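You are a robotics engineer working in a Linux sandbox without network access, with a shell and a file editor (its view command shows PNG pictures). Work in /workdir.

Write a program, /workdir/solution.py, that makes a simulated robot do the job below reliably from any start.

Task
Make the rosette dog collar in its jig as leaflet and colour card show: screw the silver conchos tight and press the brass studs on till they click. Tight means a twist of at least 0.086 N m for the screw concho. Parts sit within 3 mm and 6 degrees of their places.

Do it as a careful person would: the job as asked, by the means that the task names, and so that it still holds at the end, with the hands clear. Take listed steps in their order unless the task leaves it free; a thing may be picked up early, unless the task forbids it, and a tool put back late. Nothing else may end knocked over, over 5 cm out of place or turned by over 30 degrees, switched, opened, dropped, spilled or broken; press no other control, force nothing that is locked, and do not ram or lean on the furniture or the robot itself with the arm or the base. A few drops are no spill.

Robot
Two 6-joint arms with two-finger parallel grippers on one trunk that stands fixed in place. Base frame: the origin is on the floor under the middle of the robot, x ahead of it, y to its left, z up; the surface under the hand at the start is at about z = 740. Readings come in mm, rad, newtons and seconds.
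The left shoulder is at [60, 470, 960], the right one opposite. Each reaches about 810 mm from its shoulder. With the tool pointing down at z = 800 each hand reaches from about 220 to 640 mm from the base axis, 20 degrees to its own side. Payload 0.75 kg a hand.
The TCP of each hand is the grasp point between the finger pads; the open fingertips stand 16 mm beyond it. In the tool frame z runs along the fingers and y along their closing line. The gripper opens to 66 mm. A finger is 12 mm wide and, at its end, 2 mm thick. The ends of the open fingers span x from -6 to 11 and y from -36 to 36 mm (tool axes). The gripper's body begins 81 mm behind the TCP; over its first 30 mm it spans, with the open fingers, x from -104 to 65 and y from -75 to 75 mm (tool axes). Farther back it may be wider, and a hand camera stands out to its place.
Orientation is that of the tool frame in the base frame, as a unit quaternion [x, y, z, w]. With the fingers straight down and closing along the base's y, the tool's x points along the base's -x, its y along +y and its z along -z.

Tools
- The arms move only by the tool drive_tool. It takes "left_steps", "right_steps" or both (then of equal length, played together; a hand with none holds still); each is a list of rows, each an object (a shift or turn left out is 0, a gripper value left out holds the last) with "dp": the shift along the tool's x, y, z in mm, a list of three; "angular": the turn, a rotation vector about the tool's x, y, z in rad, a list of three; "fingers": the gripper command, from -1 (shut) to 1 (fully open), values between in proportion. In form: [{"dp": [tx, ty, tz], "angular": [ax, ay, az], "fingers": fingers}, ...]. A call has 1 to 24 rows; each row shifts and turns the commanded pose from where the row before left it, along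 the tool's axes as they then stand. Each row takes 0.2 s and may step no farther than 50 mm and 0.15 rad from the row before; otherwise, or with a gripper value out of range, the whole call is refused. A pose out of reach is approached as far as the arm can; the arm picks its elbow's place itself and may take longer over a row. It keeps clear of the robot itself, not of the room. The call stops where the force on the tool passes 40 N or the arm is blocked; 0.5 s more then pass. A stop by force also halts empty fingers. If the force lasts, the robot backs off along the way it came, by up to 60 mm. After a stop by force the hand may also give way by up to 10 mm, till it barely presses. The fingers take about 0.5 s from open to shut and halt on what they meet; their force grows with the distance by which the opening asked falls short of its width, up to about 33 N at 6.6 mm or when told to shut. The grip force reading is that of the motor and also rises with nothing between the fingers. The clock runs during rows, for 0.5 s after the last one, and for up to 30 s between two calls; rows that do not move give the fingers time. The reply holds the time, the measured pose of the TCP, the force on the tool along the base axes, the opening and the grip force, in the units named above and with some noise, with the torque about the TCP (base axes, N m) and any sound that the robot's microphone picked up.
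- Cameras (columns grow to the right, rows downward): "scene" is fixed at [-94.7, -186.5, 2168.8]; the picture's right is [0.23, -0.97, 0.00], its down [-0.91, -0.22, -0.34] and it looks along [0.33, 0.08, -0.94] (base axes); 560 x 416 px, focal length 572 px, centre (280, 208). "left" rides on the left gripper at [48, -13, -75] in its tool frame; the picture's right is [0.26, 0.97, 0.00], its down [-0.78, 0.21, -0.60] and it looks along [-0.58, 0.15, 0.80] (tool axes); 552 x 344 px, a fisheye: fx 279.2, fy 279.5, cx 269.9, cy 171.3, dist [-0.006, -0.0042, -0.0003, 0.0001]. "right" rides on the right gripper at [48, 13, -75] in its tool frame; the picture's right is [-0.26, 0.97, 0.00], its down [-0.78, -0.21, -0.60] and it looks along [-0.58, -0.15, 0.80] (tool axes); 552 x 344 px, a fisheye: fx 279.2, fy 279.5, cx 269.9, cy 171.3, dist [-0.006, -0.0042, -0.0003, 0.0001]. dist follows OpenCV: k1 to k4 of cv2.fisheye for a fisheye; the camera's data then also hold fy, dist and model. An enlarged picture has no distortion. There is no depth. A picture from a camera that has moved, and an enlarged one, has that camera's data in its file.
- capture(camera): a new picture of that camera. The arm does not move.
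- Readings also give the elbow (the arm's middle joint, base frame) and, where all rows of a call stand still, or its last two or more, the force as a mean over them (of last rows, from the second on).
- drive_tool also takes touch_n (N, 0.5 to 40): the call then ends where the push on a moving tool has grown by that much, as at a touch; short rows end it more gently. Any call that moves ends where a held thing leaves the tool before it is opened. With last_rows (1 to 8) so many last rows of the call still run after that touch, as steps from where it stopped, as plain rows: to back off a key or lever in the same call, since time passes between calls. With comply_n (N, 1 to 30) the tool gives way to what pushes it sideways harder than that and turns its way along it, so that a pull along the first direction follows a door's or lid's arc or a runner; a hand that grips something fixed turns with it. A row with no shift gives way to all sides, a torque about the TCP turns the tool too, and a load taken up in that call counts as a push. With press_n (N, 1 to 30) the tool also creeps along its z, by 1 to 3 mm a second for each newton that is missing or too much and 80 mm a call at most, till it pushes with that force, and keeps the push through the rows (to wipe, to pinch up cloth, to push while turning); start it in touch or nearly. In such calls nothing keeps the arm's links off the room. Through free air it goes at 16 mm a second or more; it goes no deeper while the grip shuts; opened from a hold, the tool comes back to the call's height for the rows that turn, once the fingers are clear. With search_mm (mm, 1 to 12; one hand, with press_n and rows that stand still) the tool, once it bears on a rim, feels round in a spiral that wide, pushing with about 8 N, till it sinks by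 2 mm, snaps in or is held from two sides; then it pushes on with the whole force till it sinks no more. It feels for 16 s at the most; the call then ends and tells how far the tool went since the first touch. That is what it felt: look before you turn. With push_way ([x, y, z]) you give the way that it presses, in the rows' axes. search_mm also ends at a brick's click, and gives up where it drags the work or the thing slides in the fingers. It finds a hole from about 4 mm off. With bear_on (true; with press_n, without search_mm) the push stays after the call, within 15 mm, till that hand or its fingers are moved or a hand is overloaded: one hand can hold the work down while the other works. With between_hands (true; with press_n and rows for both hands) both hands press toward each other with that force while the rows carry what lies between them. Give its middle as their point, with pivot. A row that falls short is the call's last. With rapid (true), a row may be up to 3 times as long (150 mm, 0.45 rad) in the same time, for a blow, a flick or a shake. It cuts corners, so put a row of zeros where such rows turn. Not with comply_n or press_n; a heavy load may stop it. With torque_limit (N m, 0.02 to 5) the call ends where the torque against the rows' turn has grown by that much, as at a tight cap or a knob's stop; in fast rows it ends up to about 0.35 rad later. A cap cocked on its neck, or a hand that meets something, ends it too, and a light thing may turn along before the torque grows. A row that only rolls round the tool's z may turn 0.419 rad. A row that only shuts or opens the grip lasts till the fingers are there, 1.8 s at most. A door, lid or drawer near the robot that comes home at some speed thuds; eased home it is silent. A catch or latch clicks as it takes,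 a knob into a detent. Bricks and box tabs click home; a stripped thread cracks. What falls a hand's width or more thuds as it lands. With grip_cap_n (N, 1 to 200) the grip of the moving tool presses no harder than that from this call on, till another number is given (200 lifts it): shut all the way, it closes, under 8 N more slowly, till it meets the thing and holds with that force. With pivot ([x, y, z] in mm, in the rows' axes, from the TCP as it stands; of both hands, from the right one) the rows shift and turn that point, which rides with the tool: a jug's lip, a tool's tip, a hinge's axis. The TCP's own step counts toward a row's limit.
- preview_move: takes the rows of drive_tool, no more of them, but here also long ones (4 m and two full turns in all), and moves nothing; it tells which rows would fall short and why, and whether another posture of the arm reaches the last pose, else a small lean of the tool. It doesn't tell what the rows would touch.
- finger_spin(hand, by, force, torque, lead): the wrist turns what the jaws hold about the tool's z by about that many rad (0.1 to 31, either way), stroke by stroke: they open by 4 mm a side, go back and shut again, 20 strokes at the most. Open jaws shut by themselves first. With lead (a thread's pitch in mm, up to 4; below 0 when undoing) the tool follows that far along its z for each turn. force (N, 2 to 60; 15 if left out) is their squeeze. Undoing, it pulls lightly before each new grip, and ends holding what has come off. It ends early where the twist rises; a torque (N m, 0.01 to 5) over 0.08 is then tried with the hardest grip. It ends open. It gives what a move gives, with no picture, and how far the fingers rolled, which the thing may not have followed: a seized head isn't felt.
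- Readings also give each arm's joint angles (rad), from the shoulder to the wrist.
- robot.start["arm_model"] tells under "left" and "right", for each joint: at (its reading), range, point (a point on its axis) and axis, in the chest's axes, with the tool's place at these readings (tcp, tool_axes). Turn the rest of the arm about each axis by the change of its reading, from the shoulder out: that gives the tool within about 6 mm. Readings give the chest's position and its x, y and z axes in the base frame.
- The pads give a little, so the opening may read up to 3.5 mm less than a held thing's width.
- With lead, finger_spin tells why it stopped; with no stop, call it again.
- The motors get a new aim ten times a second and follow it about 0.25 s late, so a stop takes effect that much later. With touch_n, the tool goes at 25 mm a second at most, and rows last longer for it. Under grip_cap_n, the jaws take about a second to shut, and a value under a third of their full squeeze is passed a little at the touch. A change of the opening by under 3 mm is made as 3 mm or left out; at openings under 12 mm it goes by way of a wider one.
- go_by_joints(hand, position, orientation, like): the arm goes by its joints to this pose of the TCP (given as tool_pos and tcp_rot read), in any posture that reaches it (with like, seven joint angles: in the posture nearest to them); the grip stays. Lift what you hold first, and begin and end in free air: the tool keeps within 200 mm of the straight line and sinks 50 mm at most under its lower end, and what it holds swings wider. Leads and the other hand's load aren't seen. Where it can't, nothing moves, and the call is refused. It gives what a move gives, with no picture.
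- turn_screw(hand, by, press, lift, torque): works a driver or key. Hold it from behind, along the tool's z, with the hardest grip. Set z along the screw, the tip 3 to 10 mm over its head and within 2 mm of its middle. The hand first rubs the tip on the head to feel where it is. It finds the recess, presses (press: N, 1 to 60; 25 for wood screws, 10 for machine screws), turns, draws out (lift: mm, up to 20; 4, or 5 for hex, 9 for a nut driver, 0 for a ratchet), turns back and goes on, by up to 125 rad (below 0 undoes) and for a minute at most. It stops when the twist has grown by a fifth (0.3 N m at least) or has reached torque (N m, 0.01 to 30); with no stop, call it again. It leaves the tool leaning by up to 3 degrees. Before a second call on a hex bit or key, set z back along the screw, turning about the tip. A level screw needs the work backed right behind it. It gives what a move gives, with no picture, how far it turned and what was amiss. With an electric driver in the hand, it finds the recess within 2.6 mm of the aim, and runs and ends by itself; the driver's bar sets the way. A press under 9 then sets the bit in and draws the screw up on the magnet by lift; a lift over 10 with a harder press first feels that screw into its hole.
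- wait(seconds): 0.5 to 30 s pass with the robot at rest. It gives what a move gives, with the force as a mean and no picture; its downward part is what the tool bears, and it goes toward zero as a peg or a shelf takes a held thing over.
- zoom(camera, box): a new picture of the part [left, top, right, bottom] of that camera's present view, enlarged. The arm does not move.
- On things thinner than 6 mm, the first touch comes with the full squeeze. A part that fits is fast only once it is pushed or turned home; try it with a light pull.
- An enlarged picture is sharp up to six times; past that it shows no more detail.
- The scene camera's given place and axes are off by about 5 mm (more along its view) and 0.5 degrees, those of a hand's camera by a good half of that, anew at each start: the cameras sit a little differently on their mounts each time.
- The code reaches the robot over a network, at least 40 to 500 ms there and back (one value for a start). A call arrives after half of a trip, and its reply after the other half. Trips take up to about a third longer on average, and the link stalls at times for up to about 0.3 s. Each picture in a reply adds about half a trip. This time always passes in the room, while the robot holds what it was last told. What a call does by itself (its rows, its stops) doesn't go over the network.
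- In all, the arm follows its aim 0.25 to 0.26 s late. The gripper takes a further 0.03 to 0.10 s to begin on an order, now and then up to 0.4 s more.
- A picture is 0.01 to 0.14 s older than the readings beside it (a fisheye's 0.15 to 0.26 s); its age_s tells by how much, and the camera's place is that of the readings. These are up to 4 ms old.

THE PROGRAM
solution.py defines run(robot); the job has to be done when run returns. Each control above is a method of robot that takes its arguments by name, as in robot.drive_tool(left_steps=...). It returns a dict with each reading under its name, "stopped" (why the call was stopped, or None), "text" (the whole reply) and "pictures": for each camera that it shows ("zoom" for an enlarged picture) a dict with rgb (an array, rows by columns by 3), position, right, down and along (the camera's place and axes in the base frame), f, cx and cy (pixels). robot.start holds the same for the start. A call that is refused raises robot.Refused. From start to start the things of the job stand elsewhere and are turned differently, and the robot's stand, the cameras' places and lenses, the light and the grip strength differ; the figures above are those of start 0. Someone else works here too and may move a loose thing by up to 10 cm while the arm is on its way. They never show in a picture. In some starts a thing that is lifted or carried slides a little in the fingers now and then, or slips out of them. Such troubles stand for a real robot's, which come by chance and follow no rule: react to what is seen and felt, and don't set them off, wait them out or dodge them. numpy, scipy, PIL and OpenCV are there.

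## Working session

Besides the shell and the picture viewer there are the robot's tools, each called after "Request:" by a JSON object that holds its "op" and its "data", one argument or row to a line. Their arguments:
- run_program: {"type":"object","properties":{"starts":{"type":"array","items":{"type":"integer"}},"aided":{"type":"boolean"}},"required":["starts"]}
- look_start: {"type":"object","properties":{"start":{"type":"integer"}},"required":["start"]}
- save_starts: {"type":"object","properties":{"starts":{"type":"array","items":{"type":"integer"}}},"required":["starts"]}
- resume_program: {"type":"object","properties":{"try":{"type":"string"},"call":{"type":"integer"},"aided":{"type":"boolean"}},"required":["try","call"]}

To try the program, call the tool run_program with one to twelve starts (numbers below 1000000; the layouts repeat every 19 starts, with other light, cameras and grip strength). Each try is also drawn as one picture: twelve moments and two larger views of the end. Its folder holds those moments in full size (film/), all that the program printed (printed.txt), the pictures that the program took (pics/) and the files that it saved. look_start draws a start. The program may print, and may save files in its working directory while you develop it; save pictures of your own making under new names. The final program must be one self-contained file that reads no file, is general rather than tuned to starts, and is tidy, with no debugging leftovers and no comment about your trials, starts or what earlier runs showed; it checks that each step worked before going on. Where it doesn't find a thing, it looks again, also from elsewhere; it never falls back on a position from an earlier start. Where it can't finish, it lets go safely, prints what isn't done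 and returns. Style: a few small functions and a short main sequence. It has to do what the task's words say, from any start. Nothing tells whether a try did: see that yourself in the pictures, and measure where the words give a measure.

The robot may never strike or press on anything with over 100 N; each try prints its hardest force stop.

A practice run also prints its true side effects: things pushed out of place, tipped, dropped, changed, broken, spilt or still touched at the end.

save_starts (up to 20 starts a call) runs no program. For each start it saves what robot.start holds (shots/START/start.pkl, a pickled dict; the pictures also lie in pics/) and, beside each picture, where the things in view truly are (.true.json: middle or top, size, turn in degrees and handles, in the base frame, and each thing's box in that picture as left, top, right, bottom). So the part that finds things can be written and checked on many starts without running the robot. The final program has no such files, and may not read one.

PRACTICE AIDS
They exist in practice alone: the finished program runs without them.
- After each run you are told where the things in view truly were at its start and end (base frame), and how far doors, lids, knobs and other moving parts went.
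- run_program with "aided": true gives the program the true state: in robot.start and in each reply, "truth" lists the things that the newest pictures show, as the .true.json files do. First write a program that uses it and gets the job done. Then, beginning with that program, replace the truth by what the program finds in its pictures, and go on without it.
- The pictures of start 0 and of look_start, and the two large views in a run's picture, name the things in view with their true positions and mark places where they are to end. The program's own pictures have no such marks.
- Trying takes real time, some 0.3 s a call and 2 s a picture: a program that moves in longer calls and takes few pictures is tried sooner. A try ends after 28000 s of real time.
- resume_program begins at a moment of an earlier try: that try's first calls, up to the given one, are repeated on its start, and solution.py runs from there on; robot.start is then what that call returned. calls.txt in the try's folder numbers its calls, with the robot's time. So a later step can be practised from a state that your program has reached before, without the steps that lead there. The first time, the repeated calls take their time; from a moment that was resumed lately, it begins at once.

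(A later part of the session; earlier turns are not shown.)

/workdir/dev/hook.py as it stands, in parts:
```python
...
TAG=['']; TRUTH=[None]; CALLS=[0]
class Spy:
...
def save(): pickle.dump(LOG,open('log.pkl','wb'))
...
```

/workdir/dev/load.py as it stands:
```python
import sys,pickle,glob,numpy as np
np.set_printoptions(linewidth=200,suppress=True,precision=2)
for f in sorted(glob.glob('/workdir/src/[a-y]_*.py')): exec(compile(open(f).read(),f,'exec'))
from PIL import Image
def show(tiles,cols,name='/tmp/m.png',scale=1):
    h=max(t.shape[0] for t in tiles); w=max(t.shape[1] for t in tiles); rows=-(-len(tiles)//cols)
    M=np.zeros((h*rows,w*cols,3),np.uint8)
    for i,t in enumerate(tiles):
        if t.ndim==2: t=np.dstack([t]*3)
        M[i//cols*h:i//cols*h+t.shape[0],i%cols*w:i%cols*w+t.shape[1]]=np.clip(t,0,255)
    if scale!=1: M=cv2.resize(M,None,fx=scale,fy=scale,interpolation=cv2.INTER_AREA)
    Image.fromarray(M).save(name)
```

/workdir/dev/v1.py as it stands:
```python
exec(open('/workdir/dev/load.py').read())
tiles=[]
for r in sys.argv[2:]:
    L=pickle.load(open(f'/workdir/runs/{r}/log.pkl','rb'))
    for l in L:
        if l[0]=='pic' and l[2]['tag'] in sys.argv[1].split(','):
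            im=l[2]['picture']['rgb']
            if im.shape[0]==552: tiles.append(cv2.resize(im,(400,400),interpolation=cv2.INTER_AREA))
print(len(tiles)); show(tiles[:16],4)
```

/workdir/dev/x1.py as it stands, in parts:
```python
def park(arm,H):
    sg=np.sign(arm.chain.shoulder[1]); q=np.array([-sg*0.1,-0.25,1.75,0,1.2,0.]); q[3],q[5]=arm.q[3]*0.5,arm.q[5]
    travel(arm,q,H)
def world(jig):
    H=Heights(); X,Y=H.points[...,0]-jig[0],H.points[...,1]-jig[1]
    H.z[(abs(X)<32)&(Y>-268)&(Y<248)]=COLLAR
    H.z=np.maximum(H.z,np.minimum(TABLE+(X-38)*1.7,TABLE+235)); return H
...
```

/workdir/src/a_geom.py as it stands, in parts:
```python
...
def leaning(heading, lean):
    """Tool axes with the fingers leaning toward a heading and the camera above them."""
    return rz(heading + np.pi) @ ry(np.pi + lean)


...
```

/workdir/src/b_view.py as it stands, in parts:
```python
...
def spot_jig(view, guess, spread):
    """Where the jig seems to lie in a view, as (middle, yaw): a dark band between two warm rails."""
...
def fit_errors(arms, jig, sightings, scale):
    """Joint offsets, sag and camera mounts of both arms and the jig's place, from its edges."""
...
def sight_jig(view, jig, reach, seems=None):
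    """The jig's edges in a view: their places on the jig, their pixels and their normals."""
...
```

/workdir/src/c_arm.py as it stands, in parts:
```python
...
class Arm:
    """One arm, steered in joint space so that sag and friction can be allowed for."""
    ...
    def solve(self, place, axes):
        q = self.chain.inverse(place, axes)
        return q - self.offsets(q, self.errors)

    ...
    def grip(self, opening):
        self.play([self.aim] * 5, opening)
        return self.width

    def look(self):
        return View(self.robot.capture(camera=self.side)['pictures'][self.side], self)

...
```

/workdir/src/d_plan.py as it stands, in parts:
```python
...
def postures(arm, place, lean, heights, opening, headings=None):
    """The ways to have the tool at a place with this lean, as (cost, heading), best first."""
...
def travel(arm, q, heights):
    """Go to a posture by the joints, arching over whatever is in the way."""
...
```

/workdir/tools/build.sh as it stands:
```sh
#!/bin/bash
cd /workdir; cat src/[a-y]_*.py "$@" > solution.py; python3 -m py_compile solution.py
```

View /tmp/m1.png

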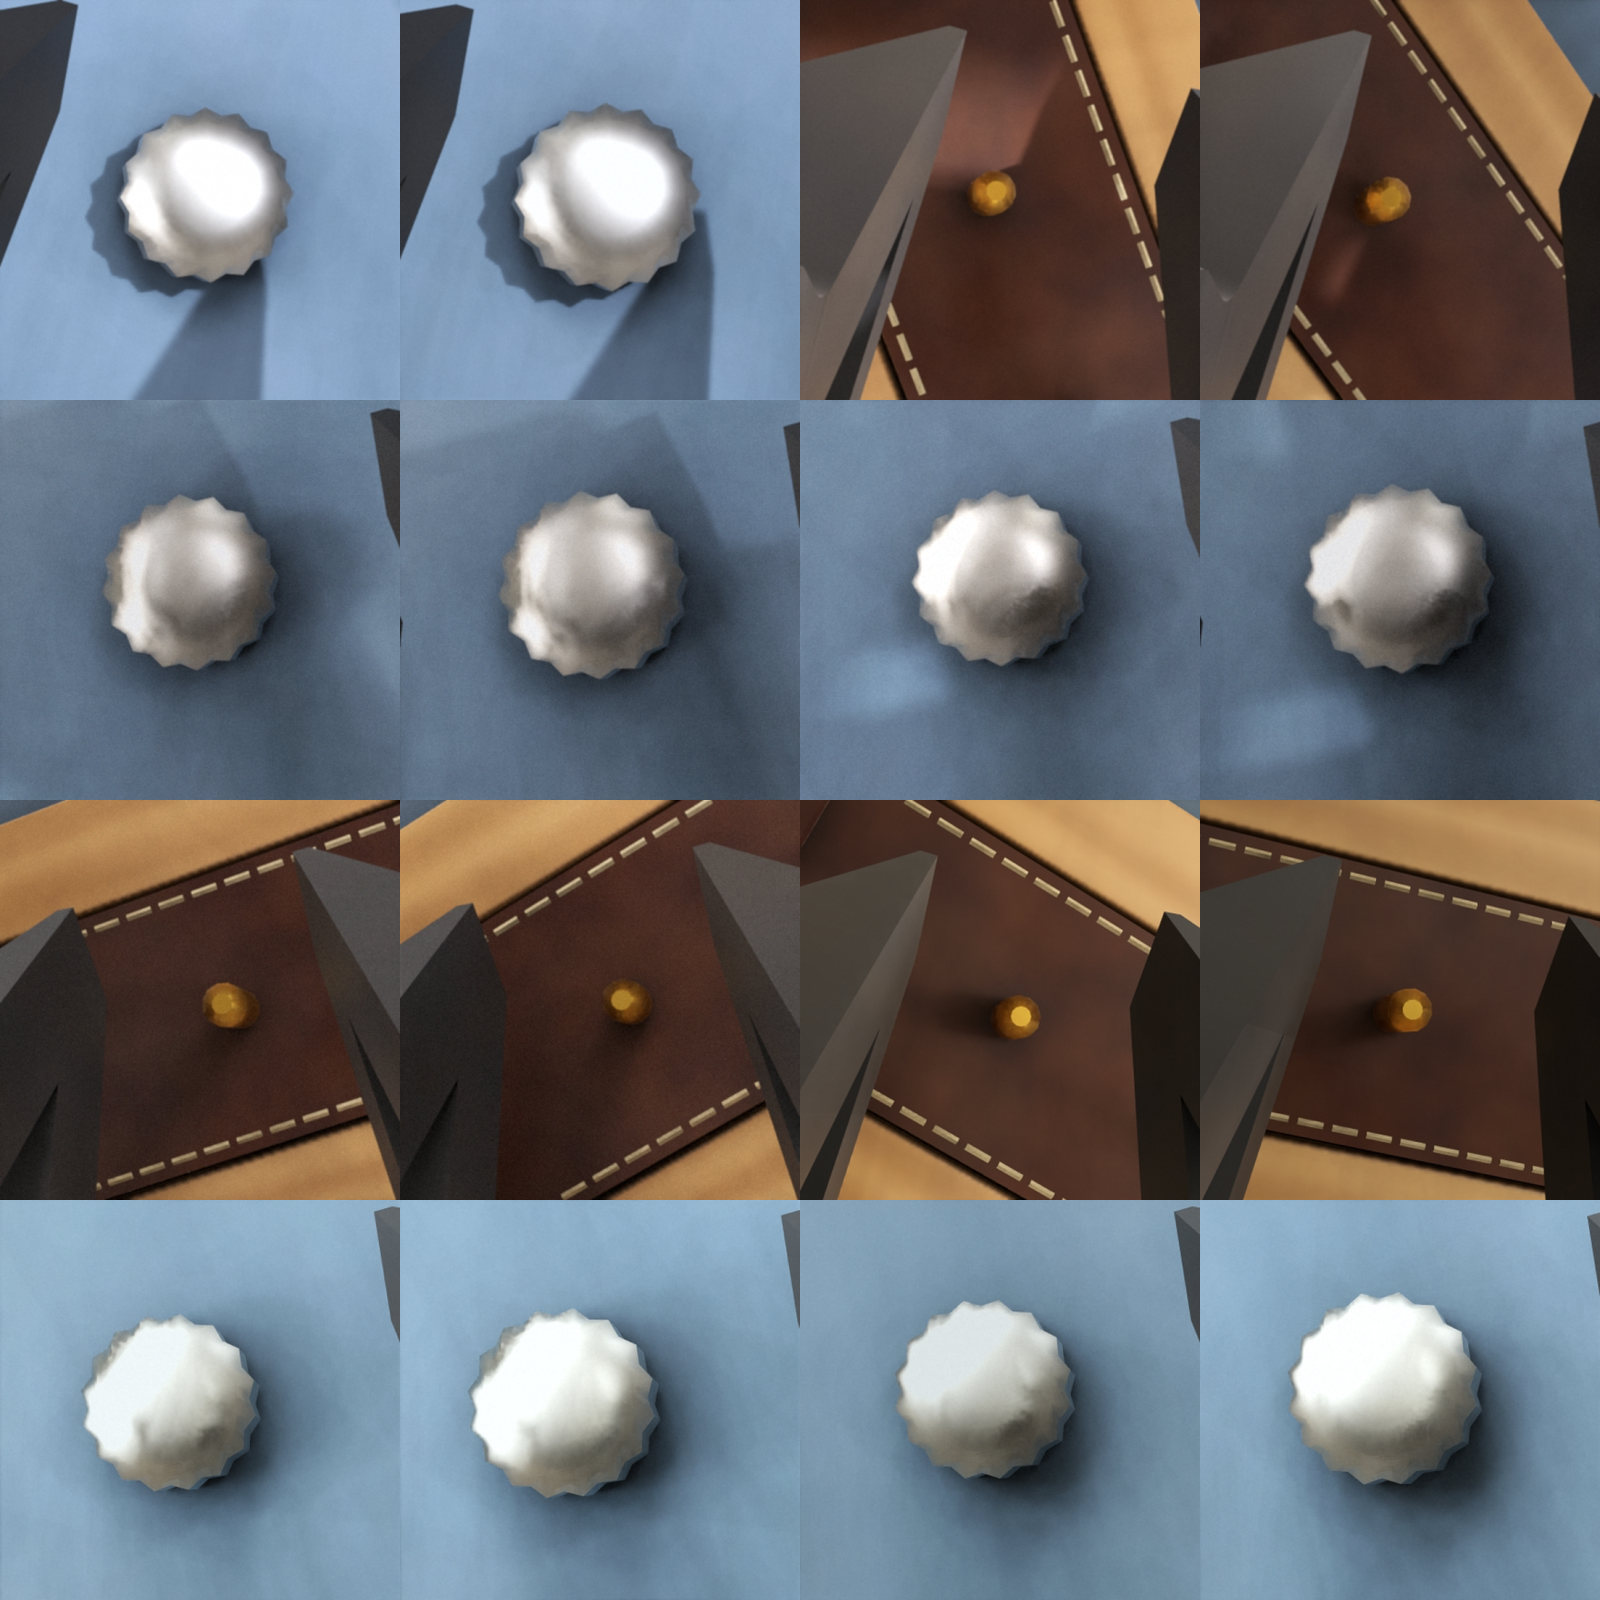

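View /tmp/m.png

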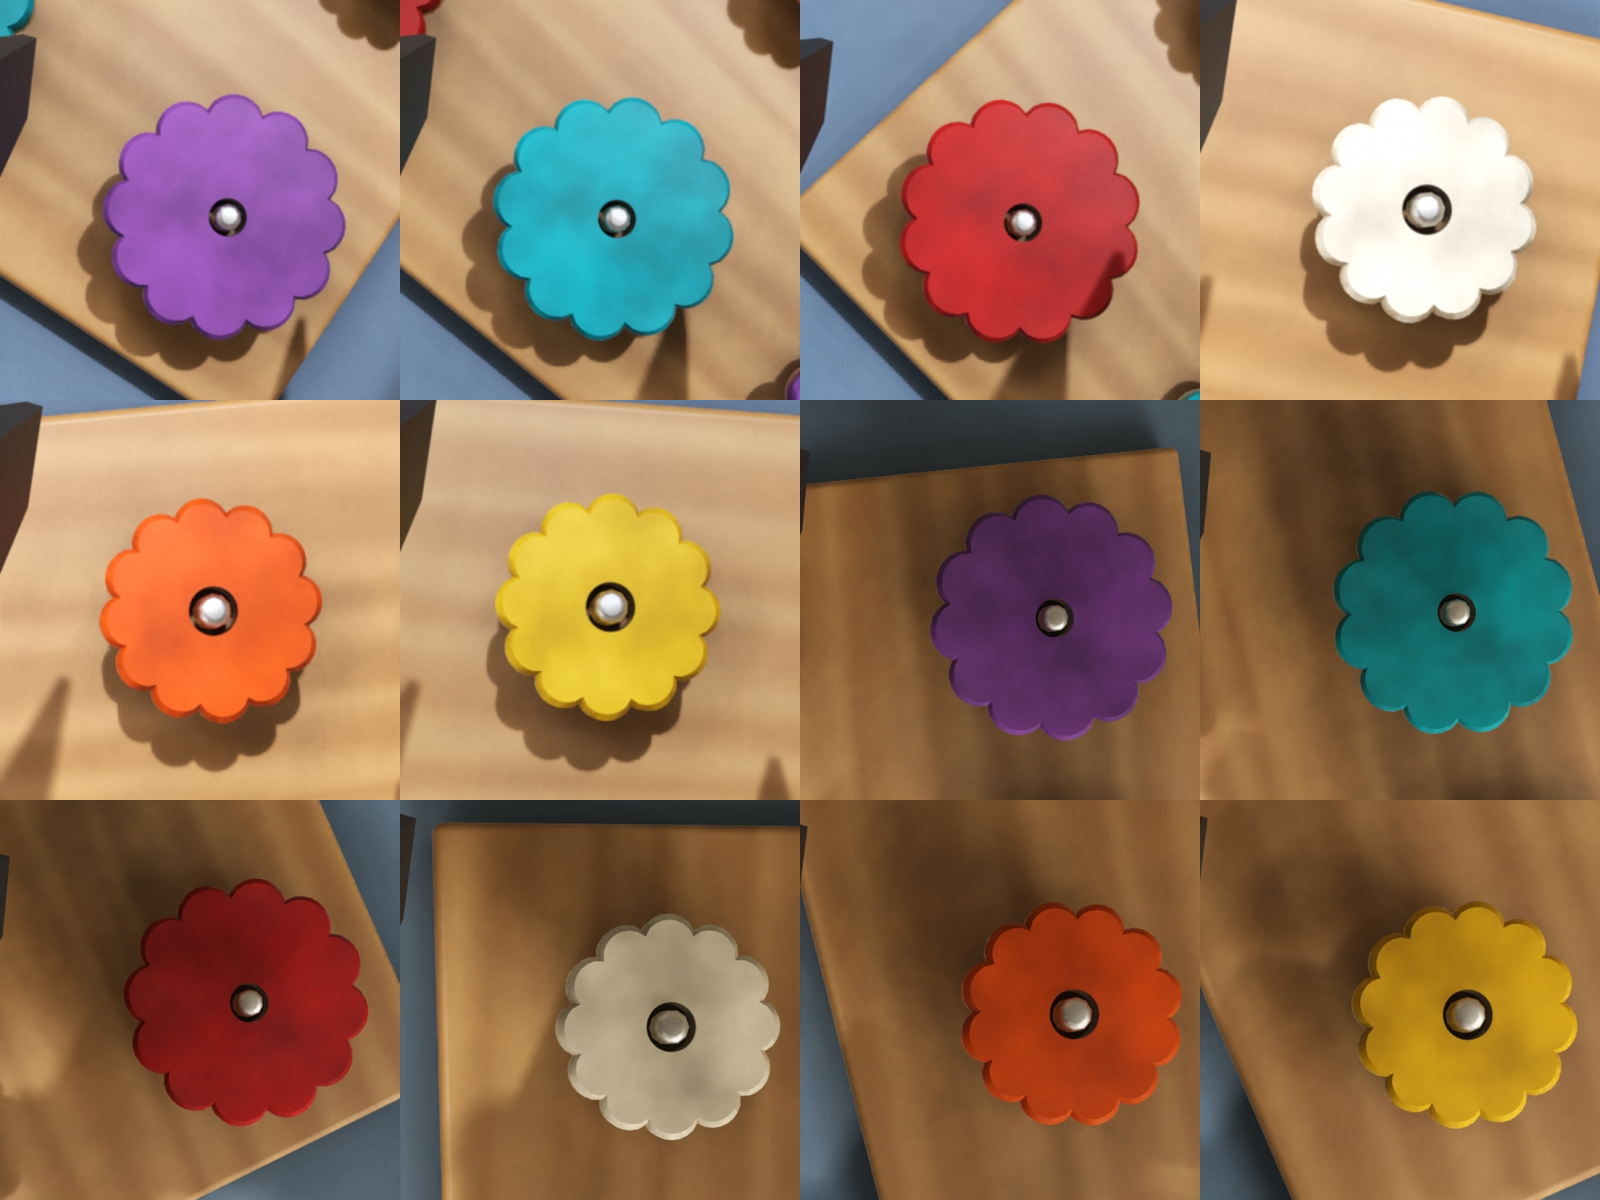

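```bash
cd /workdir && python3 - <<'E'
import pickle,numpy as np,json
np.set_printoptions(linewidth=200,suppress=True,precision=2)
for i in range(19):
    s=pickle.load(open(f'shots/{i}/start.pkl','rb')); p=s['pictures']['scene']
    T=json.load(open(f'shots/{i}/pics/000_scene.true.json'))['things']
    st=[t for t in T if 'strap' in t['name']][0]
    print(i,np.array(p['position']),np.array(p['along']),np.array(p['right']),round(p['f']),p['rgb'].shape,p.get('dist'),np.array(s['chest position']),st['centre'][:2],st['yaw'],np.array(s['left_tool_pos']),np.array(s['right_tool_pos']))
E
```

```text
0 [ -94.7 -186.5 2168.8] [ 0.33  0.08 -0.94] [ 0.23 -0.97  0.  ] 572 (416, 560, 3) None [  0.1  -0.1 959.9] [429.0, -85.0] -83.0 [ 341.8   92.2 1024.8] [ 357.  -218.2 1060.4]
1 [ -96.6 -735.2 1511.3] [ 0.45  0.64 -0.61] [ 0.82 -0.58  0.  ] 555 (416, 560, 3) None [  0.2   0.  960.1] [342.0, 31.0] -88.0 [414.8 424.4 986.1] [ 288.1  -35.3 1044.9]
2 [ 149.6  848.3 1085. ] [ 0.36 -0.9  -0.26] [-0.93 -0.38  0.  ] 572 (416, 560, 3) None [ -0.1  -0.  959.9] [507.0, 35.0] -87.0 [ 373.2  189.1 1022.3] [ 272.7 -100.5 1080.4]
3 [ 165.  -828.1 1392. ] [ 0.34  0.76 -0.55] [ 0.91 -0.41  0.  ] 550 (416, 560, 3) None [  0.1   0.1 960. ] [439.0, -32.0] -89.0 [ 274.5   94.4 1060.3] [ 327.2 -135.  1016.3]
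4 [  16.6 -216.6 1829.6] [ 0.3   0.19 -0.93] [ 0.53 -0.85  0.  ] 504 (416, 560, 3) None [  0.1   0.1 960.3] [352.0, 57.0] -96.0 [ 354.2  223.2 1071.5] [ 338.  -104.9 1043.9]
5 [ 114.9 -988.1 1086.2] [ 0.43  0.88 -0.22] [ 0.9  -0.44  0.  ] 508 (416, 560, 3) None [  0.1  -0.1 960.1] [507.0, -24.0] -87.0 [ 336.7  111.2 1033.8] [ 373.6 -186.7  982.3]
6 [  147.  -1017.4  1235.5] [ 0.29  0.86 -0.41] [ 0.95 -0.32  0.  ] 561 (416, 560, 3) None [  0.   0. 960.] [403.0, -75.0] -90.0 [347.9  65.3 987.2] [ 376.3 -235.5  987.8]
7 [  47.5 -222.5 2168.8] [ 0.31  0.16 -0.94] [ 0.46 -0.89  0.  ] 572 (416, 560, 3) None [  0.1  -0.  960.1] [414.0, -47.0] -86.0 [ 350.   229.4 1053.7] [ 343.4  -84.8 1000.3]
8 [  29.2 -814.6 1171.7] [ 0.52  0.79 -0.31] [ 0.83 -0.55  0.  ] 572 (416, 560, 3) None [ -0.1  -0.1 960. ] [518.0, -7.0] -89.0 [ 359.4  213.9 1046.7] [ 332.5 -119.7 1032.3]
9 [ 152.1 -934.5 1147.8] [ 0.38  0.88 -0.29] [ 0.92 -0.39  0.  ] 513 (416, 560, 3) None [  0.1  -0.1 960.1] [501.0, 16.0] -90.0 [ 339.7  244.6 1031.4] [ 335.6 -113.  1026.2]
10 [ 103.6 -826.  1422.7] [ 0.46  0.68 -0.57] [ 0.83 -0.56  0.  ] 572 (416, 560, 3) None [  0.1  -0.1 960. ] [507.0, -34.0] -91.0 [ 366.7  201.9 1007.3] [ 322.1 -146.5 1040.3]
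11 [   5.7 -149.6 1833.4] [ 0.34  0.14 -0.93] [ 0.39 -0.92  0.  ] 474 (416, 560, 3) None [  0.2   0.2 959.8] [407.0, 3.0] -95.0 [ 406.7  371.  1017.5] [352.5 -26.2 956.9]
12 [ -270.5 -1015.   2080.4] [ 0.44  0.58 -0.68] [ 0.8 -0.6  0. ] 572 (416, 560, 3) None [  0.    0.1 960. ] [488.0, 78.0] -102.0 [ 318.8  155.4 1061.6] [ 342.8  -87.8 1006.2]
13 [ -97.2  -52.9 2123.1] [ 0.32  0.1  -0.94] [ 0.3  -0.95  0.  ] 572 (416, 560, 3) None [ -0.   0. 960.] [394.0, 108.0] -85.0 [ 313.7  165.  1086.5] [ 280.5  -75.1 1085.4]
14 [ 126.   907.7 1086.5] [ 0.3  -0.92 -0.25] [-0.95 -0.31  0.  ] 572 (416, 560, 3) None [ -0.2   0.1 960.1] [443.0, -26.0] -93.0 [ 343.4  239.7 1063.3] [ 350.3  -52.8 1020.6]
15 [ 145.8  864.8 1244.4] [ 0.25 -0.86 -0.43] [-0.96 -0.28  0.  ] 548 (416, 560, 3) None [ -0.2   0.  960. ] [401.0, -15.0] -89.0 [ 315.1  162.8 1083.4] [ 336.3 -110.2 1047.3]
16 [  62.8 -920.1 1104.5] [ 0.44  0.87 -0.24] [ 0.89 -0.45  0.  ] 572 (416, 560, 3) None [  0.1  -0.2 960. ] [405.0, 26.0] -94.0 [ 353.8  223.1 1004.3] [ 346.1  -73.2 1021.8]
17 [-284.9  430.6 1493.9] [ 0.64 -0.44 -0.63] [-0.57 -0.82  0.  ] 572 (416, 560, 3) None [  0.    0.2 959.8] [360.0, -70.0] -88.0 [ 368.1  199.3 1035.9] [ 278.9  -79.2 1082.4]
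18 [ 127.4 -915.4 1134.3] [ 0.33  0.9  -0.29] [ 0.94 -0.35  0.  ] 572 (416, 560, 3) None [ -0.1   0.1 959.8] [404.0, 11.0] -90.0 [ 348.   232.  1057.6] [ 337.6 -104.2 1026.7]
```

```bash
cd /workdir
cat > dev/e12.py <<'E'
def run(robot):
    robot=Spy(robot)
    try: main(robot)
    finally: save()
def main(robot):
    arms=[Arm(robot,h) for h in('left','right')]; H=world((425,0)); jig=None; S=[]
    for a in arms: park(a,H)
    for a in arms:
        sg=np.sign(a.chain.shoulder[1])
        for dx,y,z,hd,op in [(-110,130,940,-5,66),(-60,130,880,-22,20),(-80,230,880,15,66),(-70,150,880,-58,20),(-60,170,830,-10,40),(-130,20,950,-25,66),(-150,280,950,0,66),(-50,390,950,20,66)]:
            p=np.array([390,sg*y,z]) if jig is None else np.array([jig[0]+dx,jig[1]*(y<250)+sg*y,z])
            W=postures(a,p,0.58,H,66)
            if not W: print('no way',p); continue
            h=min(W,key=lambda w:w[0]*0.3+abs(w[1]-sg*np.radians(hd)))[1]
            travel(a,a.solve(p,leaning(h,0.58)),H); a.grip(op); TAG[0]='survey'; v=a.look()
            seems=spot_jig(v,(500,10) if jig is None else jig,130 if jig is None else 40)
            if seems[0] is None: print('none'); continue
            if jig is None: jig=seems[0]
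            jig=fit_errors(arms,jig,S+[sight_jig(v,jig,8,seems)],2.0)
            jig=fit_errors(arms,jig,S+[sight_jig(v,jig,5)],1.0)
            S.append(sight_jig(v,jig,3)); H=world(jig)
        park(a,H)
    print('jig',jig)
E
tools/build.sh dev/hook.py dev/x1.py dev/e12.py; df -h /workdir | tail -1
```

```text
/dev/vda        252G  1.8G   80G   3% /
```

Request:
{"op": "run_program", "data": {
  "starts": [0,1,2,3,4,5,6,7,8,9],
  "aided": true
}}

```text
start 0: the program ran to its end; ended at 201 s after 66 calls; force stops 0; side effects: none; picture: runs/019_start0/film.png
truly, at the start (base frame, mm): face strap middle [429.0, -85.0, 756.0], turned -83.0 degrees; large leather rosette middle [447.0, 282.0, 760.0], turned -101.0 degrees; large leather rosette middle [436.0, 225.0, 760.0], turned -101.0 degrees; large leather rosette middle [458.0, 339.0, 760.0], turned -101.0 degrees; small leather rosette middle [377.0, 236.0, 760.0], turned -101.0 degrees; small leather rosette middle [399.0, 350.0, 760.0], turned -101.0 degrees; small leather rosette middle [388.0, 293.0, 760.0], turned -101.0 degrees; screw concho middle [480.0, -343.0, 745.0], turned 40.0 degrees; screw concho middle [416.0, -292.0, 745.0], turned 136.0 degrees; screw concho middle [364.0, -263.0, 745.0], turned -39.0 degrees; brass stud middle [386.0, 126.0, 746.0], turned -35.0 degrees; brass stud middle [319.0, 48.0, 746.0], turned 32.0 degrees; brass stud middle [347.0, -219.0, 746.0], turned -170.0 degrees; brass stud middle [494.0, -411.0, 746.0], turned -100.0 degrees; brass stud middle [372.0, -59.0, 746.0], turned -155.0 degrees; brass stud middle [355.0, -416.0, 746.0], turned 139.0 degrees
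truly, at the end (base frame, mm): face strap middle [429.0, -85.0, 756.0], turned -83.0 degrees; large leather rosette middle [447.0, 282.0, 760.0], turned -101.0 degrees; large leather rosette middle [436.0, 225.0, 760.0], turned -101.0 degrees; large leather rosette middle [458.0, 339.0, 760.0], turned -101.0 degrees; small leather rosette middle [377.0, 236.0, 760.0], turned -101.0 degrees; small leather rosette middle [399.0, 350.0, 760.0], turned -101.0 degrees; small leather rosette middle [388.0, 293.0, 760.0], turned -101.0 degrees; screw concho middle [480.0, -343.0, 745.0], turned 40.0 degrees; screw concho middle [416.0, -292.0, 745.0], turned 136.0 degrees; screw concho middle [364.0, -263.0, 745.0], turned -39.0 degrees; brass stud middle [347.0, -219.0, 746.0], turned -170.0 degrees; brass stud middle [494.0, -411.0, 746.0], turned -100.0 degrees; brass stud middle [372.0, -59.0, 746.0], turned -155.0 degrees; brass stud middle [355.0, -416.0, 746.0], turned 139.0 degrees; door lever middle [764.0, 611.0, 1021.0], turned to -0.0 degrees (shut 0.0, open 40.0); letter n slug middle [432.0, -680.0, 751.0], turned -90.0 degrees
truly, parts that move: door lever turns from 0 (shut) to 40 (open) degrees: -0 at the start, -0 to -0 on the way, -0 at the end
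none
none
jig [529.58 -29.76]

start 1: the program ran to its end; ended at 176 s after 65 calls; force stops 0; side effects: none; picture: runs/019_start1/film.png
truly, at the start (base frame, mm): face strap middle [342.0, 31.0, 756.0], turned -88.0 degrees; large leather rosette middle [342.0, 311.0, 760.0], turned -103.0 degrees; large leather rosette middle [329.0, 255.0, 760.0], turned -103.0 degrees; large leather rosette middle [356.0, 368.0, 760.0], turned -103.0 degrees; small leather rosette middle [271.0, 269.0, 760.0], turned -103.0 degrees; small leather rosette middle [297.0, 382.0, 760.0], turned -103.0 degrees; small leather rosette middle [284.0, 325.0, 760.0], turned -103.0 degrees; screw concho middle [317.0, -243.0, 745.0], turned 10.0 degrees; screw concho middle [411.0, -391.0, 745.0], turned -170.0 degrees; screw concho middle [280.0, -202.0, 745.0], turned 30.0 degrees; brass stud middle [468.0, 367.0, 746.0], turned -83.0 degrees; brass stud middle [391.0, -47.0, 746.0], turned -108.0 degrees; brass stud middle [261.0, -14.0, 746.0], turned 43.0 degrees; brass stud middle [359.0, -166.0, 746.0], turned -148.0 degrees; brass stud middle [240.0, 151.0, 746.0], turned -132.0 degrees; brass stud middle [284.0, 151.0, 746.0], turned -114.0 degrees
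truly, at the end (base frame, mm): face strap middle [342.0, 31.0, 756.0], turned -88.0 degrees; large leather rosette middle [342.0, 311.0, 760.0], turned -103.0 degrees; large leather rosette middle [329.0, 255.0, 760.0], turned -103.0 degrees; large leather rosette middle [356.0, 368.0, 760.0], turned -103.0 degrees; small leather rosette middle [271.0, 269.0, 760.0], turned -103.0 degrees; small leather rosette middle [297.0, 382.0, 760.0], turned -103.0 degrees; small leather rosette middle [284.0, 325.0, 760.0], turned -103.0 degrees; screw concho middle [317.0, -243.0, 745.0], turned 10.0 degrees; screw concho middle [411.0, -391.0, 745.0], turned -170.0 degrees; screw concho middle [280.0, -202.0, 745.0], turned 30.0 degrees; brass stud middle [468.0, 367.0, 746.0], turned -83.0 degrees; brass stud middle [391.0, -47.0, 746.0], turned -108.0 degrees; brass stud middle [261.0, -14.0, 746.0], turned 43.0 degrees; brass stud middle [359.0, -166.0, 746.0], turned -148.0 degrees; brass stud middle [240.0, 151.0, 746.0], turned -132.0 degrees; brass stud middle [284.0, 151.0, 746.0], turned -114.0 degrees
none
none
jig [432.22  19.86]

start 2: the program ran to its end; ended at 197 s after 67 calls; force stops 0; side effects: none; picture: runs/019_start2/film.png
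truly, at the start (base frame, mm): face strap middle [507.0, 35.0, 756.0], turned -87.0 degrees; large leather rosette middle [489.0, 305.0, 760.0], turned -92.0 degrees; large leather rosette middle [488.0, 247.0, 760.0], turned -92.0 degrees; large leather rosette middle [491.0, 363.0, 760.0], turned -92.0 degrees; small leather rosette middle [428.0, 249.0, 760.0], turned -92.0 degrees; small leather rosette middle [431.0, 365.0, 760.0], turned -92.0 degrees; small leather rosette middle [429.0, 307.0, 760.0], turned -92.0 degrees; screw concho middle [412.0, -36.0, 745.0], turned -126.0 degrees; screw concho middle [428.0, -282.0, 745.0], turned 111.0 degrees; screw concho middle [596.0, -427.0, 745.0], turned 110.0 degrees; brass stud middle [430.0, 45.0, 746.0], turned 66.0 degrees; brass stud middle [610.0, 303.0, 746.0], turned -113.0 degrees; brass stud middle [451.0, 177.0, 746.0], turned 142.0 degrees; brass stud middle [529.0, -201.0, 746.0], turned 125.0 degrees; brass stud middle [494.0, -177.0, 746.0], turned 156.0 degrees; rosette board middle [459.0, 306.0, 752.0], turned -92.0 degrees
truly, at the end (base frame, mm): face strap middle [507.0, 35.0, 756.0], turned -87.0 degrees; large leather rosette middle [489.0, 305.0, 760.0], turned -92.0 degrees; large leather rosette middle [488.0, 247.0, 760.0], turned -92.0 degrees; large leather rosette middle [491.0, 363.0, 760.0], turned -92.0 degrees; small leather rosette middle [428.0, 249.0, 760.0], turned -92.0 degrees; small leather rosette middle [431.0, 365.0, 760.0], turned -92.0 degrees; small leather rosette middle [429.0, 307.0, 760.0], turned -92.0 degrees; screw concho middle [412.0, -36.0, 745.0], turned -126.0 degrees; screw concho middle [428.0, -282.0, 745.0], turned 111.0 degrees; screw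 concho middle [596.0, -427.0, 745.0], turned 110.0 degrees; brass stud middle [430.0, 45.0, 746.0], turned 66.0 degrees; brass stud middle [610.0, 303.0, 746.0], turned -113.0 degrees; brass stud middle [451.0, 177.0, 746.0], turned 142.0 degrees; brass stud middle [529.0, -201.0, 746.0], turned 125.0 degrees; brass stud middle [606.0, -277.0, 746.0], turned 8.0 degrees; brass stud middle [494.0, -177.0, 746.0], turned 156.0 degrees
none
none
jig [589.    23.81]

start 3: the program ran to its end; ended at 190 s after 67 calls; force stops 0; side effects: none; picture: runs/019_start3/film.png
truly, at the start (base frame, mm): face strap middle [439.0, -32.0, 756.0], turned -89.0 degrees; large leather rosette middle [443.0, 243.0, 760.0], turned -114.0 degrees; large leather rosette middle [419.0, 190.0, 760.0], turned -114.0 degrees; large leather rosette middle [466.0, 297.0, 760.0], turned -114.0 degrees; small leather rosette middle [364.0, 215.0, 760.0], turned -114.0 degrees; small leather rosette middle [411.0, 321.0, 760.0], turned -114.0 degrees; small leather rosette middle [388.0, 268.0, 760.0], turned -114.0 degrees; screw concho middle [343.0, -168.0, 745.0], turned 134.0 degrees; screw concho middle [383.0, -110.0, 745.0], turned 17.0 degrees; screw concho middle [422.0, -335.0, 745.0], turned -161.0 degrees; brass stud middle [386.0, -47.0, 746.0], turned 87.0 degrees; brass stud middle [396.0, -222.0, 746.0], turned 108.0 degrees; brass stud middle [552.0, 246.0, 746.0], turned -37.0 degrees; brass stud middle [470.0, -318.0, 746.0], turned 118.0 degrees; brass stud middle [430.0, -282.0, 746.0], turned 13.0 degrees; brass stud middle [371.0, -332.0, 746.0], turned -75.0 degrees
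truly, at the end (base frame, mm): face strap middle [439.0, -32.0, 756.0], turned -89.0 degrees; large leather rosette middle [443.0, 243.0, 760.0], turned -114.0 degrees; large leather rosette middle [419.0, 190.0, 760.0], turned -114.0 degrees; large leather rosette middle [466.0, 297.0, 760.0], turned -114.0 degrees; small leather rosette middle [364.0, 215.0, 760.0], turned -114.0 degrees; small leather rosette middle [411.0, 321.0, 760.0], turned -114.0 degrees; small leather rosette middle [388.0, 268.0, 760.0], turned -114.0 degrees; screw concho middle [343.0, -168.0, 745.0], turned 134.0 degrees; screw concho middle [383.0, -110.0, 745.0], turned 17.0 degrees; screw concho middle [422.0, -335.0, 745.0], turned -161.0 degrees; brass stud middle [386.0, -47.0, 746.0], turned 87.0 degrees; brass stud middle [396.0, -222.0, 746.0], turned 108.0 degrees; brass stud middle [470.0, -318.0, 746.0], turned 118.0 degrees; brass stud middle [430.0, -282.0, 746.0], turned 13.0 degrees; brass stud middle [371.0, -332.0, 746.0], turned -75.0 degrees; letter n slug middle [432.0, -680.0, 751.0], turned -90.0 degrees
truly, parts that move: door lever turns from 0 (shut) to 40 (open) degrees: -0 at the start, -0 to -0 on the way, -0 at the end
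none
none
jig [531.8  -27.43]

start 4: the program ran to its end; ended at 199 s after 65 calls; force stops 0; side effects: none; picture: runs/019_start4/film.png
truly, at the start (base frame, mm): face strap middle [352.0, 57.0, 756.0], turned -96.0 degrees; large leather rosette middle [340.0, 410.0, 760.0], turned -80.0 degrees; large leather rosette middle [351.0, 352.0, 760.0], turned -80.0 degrees; large leather rosette middle [330.0, 467.0, 760.0], turned -80.0 degrees; small leather rosette middle [292.0, 342.0, 760.0], turned -80.0 degrees; small leather rosette middle [271.0, 456.0, 760.0], turned -80.0 degrees; small leather rosette middle [281.0, 399.0, 760.0], turned -80.0 degrees; screw concho middle [258.0, 29.0, 745.0], turned -152.0 degrees; screw concho middle [300.0, -222.0, 745.0], turned 14.0 degrees; screw concho middle [362.0, -307.0, 745.0], turned -158.0 degrees; brass stud middle [228.0, 91.0, 746.0], turned -57.0 degrees; brass stud middle [288.0, 264.0, 746.0], turned 21.0 degrees; brass stud middle [268.0, -115.0, 746.0], turned -39.0 degrees; brass stud middle [232.0, 136.0, 746.0], turned -96.0 degrees; brass stud middle [362.0, -172.0, 746.0], turned 168.0 degrees; strap rest middle [352.0, 57.0, 747.0], turned -96.0 degrees
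truly, at the end (base frame, mm): face strap middle [352.0, 57.0, 756.0], turned -96.0 degrees; large leather rosette middle [340.0, 410.0, 760.0], turned -80.0 degrees; large leather rosette middle [351.0, 352.0, 760.0], turned -80.0 degrees; large leather rosette middle [330.0, 467.0, 760.0], turned -80.0 degrees; small leather rosette middle [292.0, 342.0, 760.0], turned -80.0 degrees; small leather rosette middle [271.0, 456.0, 760.0], turned -80.0 degrees; small leather rosette middle [281.0, 399.0, 760.0], turned -80.0 degrees; screw concho middle [258.0, 29.0, 745.0], turned -152.0 degrees; screw concho middle [300.0, -222.0, 745.0], turned 14.0 degrees; screw concho middle [362.0, -307.0, 745.0], turned -158.0 degrees; brass stud middle [228.0, 91.0, 746.0], turned -57.0 degrees; brass stud middle [288.0, 264.0, 746.0], turned 21.0 degrees; brass stud middle [268.0, -115.0, 746.0], turned -39.0 degrees; brass stud middle [232.0, 136.0, 746.0], turned -96.0 degrees; brass stud middle [362.0, -172.0, 746.0], turned 168.0 degrees; colour card middle [519.0, -362.0, 808.0], turned -94.0 degrees
none
none
jig [437.8   68.64]

start 5: the program ran to its end; ended at 195 s after 68 calls; force stops 0; side effects: none; picture: runs/019_start5/film.png
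truly, at the start (base frame, mm): face strap middle [507.0, -24.0, 756.0], turned -87.0 degrees; large leather rosette middle [502.0, 263.0, 760.0], turned -92.0 degrees; large leather rosette middle [500.0, 205.0, 760.0], turned -92.0 degrees; large leather rosette middle [504.0, 321.0, 760.0], turned -92.0 degrees; small leather rosette middle [440.0, 207.0, 760.0], turned -92.0 degrees; small leather rosette middle [444.0, 323.0, 760.0], turned -92.0 degrees; small leather rosette middle [442.0, 265.0, 760.0], turned -92.0 degrees; screw concho middle [639.0, -459.0, 745.0], turned -166.0 degrees; screw concho middle [481.0, -275.0, 745.0], turned 48.0 degrees; screw concho middle [586.0, -403.0, 745.0], turned 23.0 degrees; brass stud middle [396.0, 384.0, 746.0], turned 122.0 degrees; brass stud middle [386.0, 165.0, 746.0], turned -60.0 degrees; brass stud middle [405.0, 51.0, 746.0], turned 5.0 degrees; brass stud middle [392.0, -58.0, 746.0], turned -111.0 degrees; brass stud middle [366.0, -107.0, 746.0], turned -123.0 degrees; brass stud middle [493.0, -208.0, 746.0], turned -87.0 degrees
truly, at the end (base frame, mm): face strap middle [507.0, -24.0, 756.0], turned -87.0 degrees; large leather rosette middle [502.0, 263.0, 760.0], turned -92.0 degrees; large leather rosette middle [500.0, 205.0, 760.0], turned -92.0 degrees; large leather rosette middle [504.0, 321.0, 760.0], turned -92.0 degrees; small leather rosette middle [440.0, 207.0, 760.0], turned -92.0 degrees; small leather rosette middle [444.0, 323.0, 760.0], turned -92.0 degrees; small leather rosette middle [442.0, 265.0, 760.0], turned -92.0 degrees; screw concho middle [639.0, -459.0, 745.0], turned -166.0 degrees; screw concho middle [481.0, -275.0, 745.0], turned 48.0 degrees; screw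 concho middle [586.0, -403.0, 745.0], turned 23.0 degrees; brass stud middle [396.0, 384.0, 746.0], turned 122.0 degrees; brass stud middle [386.0, 165.0, 746.0], turned -60.0 degrees; brass stud middle [405.0, 51.0, 746.0], turned 5.0 degrees; brass stud middle [392.0, -58.0, 746.0], turned -111.0 degrees; brass stud middle [366.0, -107.0, 746.0], turned -123.0 degrees; brass stud middle [493.0, -208.0, 746.0], turned -87.0 degrees
none
none
jig [580.89 -31.06]

start 6: the program ran to its end; ended at 185 s after 66 calls; force stops 0; side effects: none; picture: runs/019_start6/film.png
truly, at the start (base frame, mm): face strap middle [403.0, -75.0, 756.0], turned -90.0 degrees; large leather rosette middle [403.0, 222.0, 760.0], turned -94.0 degrees; large leather rosette middle [399.0, 164.0, 760.0], turned -94.0 degrees; large leather rosette middle [408.0, 280.0, 760.0], turned -94.0 degrees; small leather rosette middle [339.0, 169.0, 760.0], turned -94.0 degrees; small leather rosette middle [348.0, 284.0, 760.0], turned -94.0 degrees; small leather rosette middle [344.0, 227.0, 760.0], turned -94.0 degrees; screw concho middle [378.0, -343.0, 745.0], turned 56.0 degrees; screw concho middle [386.0, -474.0, 745.0], turned 95.0 degrees; screw concho middle [417.0, -389.0, 745.0], turned -11.0 degrees; brass stud middle [342.0, -97.0, 746.0], turned -42.0 degrees; brass stud middle [357.0, 4.0, 746.0], turned 22.0 degrees; brass stud middle [369.0, -300.0, 746.0], turned 167.0 degrees; brass stud middle [298.0, -263.0, 746.0], turned -12.0 degrees; brass stud middle [284.0, -181.0, 746.0], turned 34.0 degrees; brass stud middle [349.0, -206.0, 746.0], turned -74.0 degrees
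truly, at the end (base frame, mm): face strap middle [403.0, -75.0, 756.0], turned -90.0 degrees; large leather rosette middle [403.0, 222.0, 760.0], turned -94.0 degrees; large leather rosette middle [399.0, 164.0, 760.0], turned -94.0 degrees; large leather rosette middle [408.0, 280.0, 760.0], turned -94.0 degrees; small leather rosette middle [339.0, 169.0, 760.0], turned -94.0 degrees; small leather rosette middle [348.0, 284.0, 760.0], turned -94.0 degrees; small leather rosette middle [344.0, 227.0, 760.0], turned -94.0 degrees; screw concho middle [378.0, -343.0, 745.0], turned 56.0 degrees; screw concho middle [386.0, -474.0, 745.0], turned 95.0 degrees; screw concho middle [417.0, -389.0, 745.0], turned -11.0 degrees; brass stud middle [342.0, -97.0, 746.0], turned -42.0 degrees; brass stud middle [357.0, 4.0, 746.0], turned 22.0 degrees; brass stud middle [369.0, -300.0, 746.0], turned 167.0 degrees; brass stud middle [298.0, -263.0, 746.0], turned -12.0 degrees; brass stud middle [284.0, -181.0, 746.0], turned 34.0 degrees; brass stud middle [349.0, -206.0, 746.0], turned -74.0 degrees
none
jig [486.44 -78.51]

start 7: the program ran to its end; ended at 173 s after 65 calls; force stops 0; side effects: none; picture: runs/019_start7/film.png
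truly, at the start (base frame, mm): face strap middle [414.0, -47.0, 756.0], turned -86.0 degrees; large leather rosette middle [424.0, 281.0, 760.0], turned -85.0 degrees; large leather rosette middle [430.0, 223.0, 760.0], turned -85.0 degrees; large leather rosette middle [419.0, 338.0, 760.0], turned -85.0 degrees; small leather rosette middle [370.0, 217.0, 760.0], turned -85.0 degrees; small leather rosette middle [359.0, 333.0, 760.0], turned -85.0 degrees; small leather rosette middle [365.0, 275.0, 760.0], turned -85.0 degrees; screw concho middle [444.0, -322.0, 745.0], turned -50.0 degrees; screw concho middle [439.0, -248.0, 745.0], turned -106.0 degrees; screw concho middle [397.0, -359.0, 745.0], turned 135.0 degrees; brass stud middle [336.0, 70.0, 746.0], turned 152.0 degrees; brass stud middle [351.0, -72.0, 746.0], turned -61.0 degrees; brass stud middle [564.0, 294.0, 746.0], turned -83.0 degrees; brass stud middle [396.0, -252.0, 746.0], turned -108.0 degrees; brass stud middle [390.0, -296.0, 746.0], turned -103.0 degrees; brass stud middle [470.0, 62.0, 746.0], turned -65.0 degrees
truly, at the end (base frame, mm): face strap middle [414.0, -47.0, 756.0], turned -86.0 degrees; large leather rosette middle [424.0, 281.0, 760.0], turned -85.0 degrees; large leather rosette middle [430.0, 223.0, 760.0], turned -85.0 degrees; large leather rosette middle [419.0, 338.0, 760.0], turned -85.0 degrees; small leather rosette middle [370.0, 217.0, 760.0], turned -85.0 degrees; small leather rosette middle [359.0, 333.0, 760.0], turned -85.0 degrees; small leather rosette middle [365.0, 275.0, 760.0], turned -85.0 degrees; screw concho middle [444.0, -322.0, 745.0], turned -50.0 degrees; screw concho middle [439.0, -248.0, 745.0], turned -106.0 degrees; screw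 concho middle [397.0, -359.0, 745.0], turned 135.0 degrees; brass stud middle [336.0, 70.0, 746.0], turned 152.0 degrees; brass stud middle [351.0, -72.0, 746.0], turned -61.0 degrees; brass stud middle [564.0, 294.0, 746.0], turned -83.0 degrees; brass stud middle [396.0, -252.0, 746.0], turned -108.0 degrees; brass stud middle [390.0, -296.0, 746.0], turned -103.0 degrees; brass stud middle [470.0, 62.0, 746.0], turned -65.0 degrees
truly, parts that move: door lever turns from 0 (shut) to 40 (open) degrees: -0 at the start, -0 to -0 on the way, -0 at the end
none
none
jig [533.98 -29.43]

start 8: the program ran to its end; ended at 179 s after 66 calls; force stops 0; side effects: none; picture: runs/019_start8/film.png
truly, at the start (base frame, mm): face strap middle [518.0, -7.0, 756.0], turned -89.0 degrees; large leather rosette middle [498.0, 324.0, 760.0], turned -86.0 degrees; large leather rosette middle [503.0, 266.0, 760.0], turned -86.0 degrees; large leather rosette middle [494.0, 382.0, 760.0], turned -86.0 degrees; small leather rosette middle [443.0, 262.0, 760.0], turned -86.0 degrees; small leather rosette middle [434.0, 377.0, 760.0], turned -86.0 degrees; small leather rosette middle [438.0, 319.0, 760.0], turned -86.0 degrees; screw concho middle [532.0, -299.0, 745.0], turned -35.0 degrees; screw concho middle [452.0, -113.0, 745.0], turned 28.0 degrees; screw concho middle [412.0, -196.0, 745.0], turned 39.0 degrees; brass stud middle [385.0, -58.0, 746.0], turned 134.0 degrees; brass stud middle [440.0, 92.0, 746.0], turned 132.0 degrees; brass stud middle [670.0, -139.0, 746.0], turned 78.0 degrees; brass stud middle [479.0, -274.0, 746.0], turned 138.0 degrees; brass stud middle [412.0, 137.0, 746.0], turned -52.0 degrees; brass stud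 middle [468.0, 55.0, 746.0], turned -8.0 degrees
truly, at the end (base frame, mm): face strap middle [518.0, -7.0, 756.0], turned -89.0 degrees; large leather rosette middle [498.0, 324.0, 760.0], turned -86.0 degrees; large leather rosette middle [503.0, 266.0, 760.0], turned -86.0 degrees; large leather rosette middle [494.0, 382.0, 760.0], turned -86.0 degrees; small leather rosette middle [443.0, 262.0, 760.0], turned -86.0 degrees; small leather rosette middle [434.0, 377.0, 760.0], turned -86.0 degrees; small leather rosette middle [438.0, 319.0, 760.0], turned -86.0 degrees; screw concho middle [532.0, -299.0, 745.0], turned -35.0 degrees; screw concho middle [452.0, -113.0, 745.0], turned 28.0 degrees; screw concho middle [412.0, -196.0, 745.0], turned 39.0 degrees; brass stud middle [385.0, -58.0, 746.0], turned 134.0 degrees; brass stud middle [440.0, 92.0, 746.0], turned 132.0 degrees; brass stud middle [670.0, -139.0, 746.0], turned 78.0 degrees; brass stud middle [479.0, -274.0, 746.0], turned 138.0 degrees; brass stud middle [412.0, 137.0, 746.0], turned -52.0 degrees; brass stud middle [468.0, 55.0, 746.0], turned -8.0 degrees
none
none
jig [592.2   20.57]

start 9: the program ran to its end; ended at 208 s after 66 calls; force stops 0; side effects: none; picture: runs/019_start9/film.png
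truly, at the start (base frame, mm): face strap middle [501.0, 16.0, 756.0], turned -90.0 degrees; large leather rosette middle [492.0, 315.0, 760.0], turned -92.0 degrees; large leather rosette middle [490.0, 257.0, 760.0], turned -92.0 degrees; large leather rosette middle [494.0, 373.0, 760.0], turned -92.0 degrees; small leather rosette middle [430.0, 259.0, 760.0], turned -92.0 degrees; small leather rosette middle [435.0, 375.0, 760.0], turned -92.0 degrees; small leather rosette middle [432.0, 317.0, 760.0], turned -92.0 degrees; screw concho middle [441.0, -150.0, 745.0], turned -64.0 degrees; screw concho middle [596.0, -286.0, 745.0], turned 72.0 degrees; screw concho middle [461.0, -224.0, 745.0], turned -176.0 degrees; brass stud middle [440.0, -78.0, 746.0], turned 73.0 degrees; brass stud middle [390.0, -29.0, 746.0], turned 135.0 degrees; brass stud middle [389.0, -132.0, 746.0], turned -151.0 degrees; brass stud middle [450.0, 181.0, 746.0], turned 53.0 degrees; brass stud middle [525.0, -376.0, 746.0], turned 147.0 degrees; brass stud middle [546.0, 128.0, 746.0], turned -11.0 degrees
truly, at the end (base frame, mm): face strap middle [501.0, 16.0, 756.0], turned -90.0 degrees; large leather rosette middle [492.0, 315.0, 760.0], turned -92.0 degrees; large leather rosette middle [490.0, 257.0, 760.0], turned -92.0 degrees; large leather rosette middle [494.0, 373.0, 760.0], turned -92.0 degrees; small leather rosette middle [430.0, 259.0, 760.0], turned -92.0 degrees; small leather rosette middle [435.0, 375.0, 760.0], turned -92.0 degrees; small leather rosette middle [432.0, 317.0, 760.0], turned -92.0 degrees; screw concho middle [441.0, -150.0, 745.0], turned -64.0 degrees; screw concho middle [596.0, -286.0, 745.0], turned 72.0 degrees; screw concho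 middle [461.0, -224.0, 745.0], turned -176.0 degrees; brass stud middle [440.0, -78.0, 746.0], turned 73.0 degrees; brass stud middle [390.0, -29.0, 746.0], turned 135.0 degrees; brass stud middle [389.0, -132.0, 746.0], turned -151.0 degrees; brass stud middle [450.0, 181.0, 746.0], turned 53.0 degrees; brass stud middle [525.0, -376.0, 746.0], turned 147.0 degrees; brass stud middle [546.0, 128.0, 746.0], turned -11.0 degrees
none
none
jig [573.48   5.96]
```

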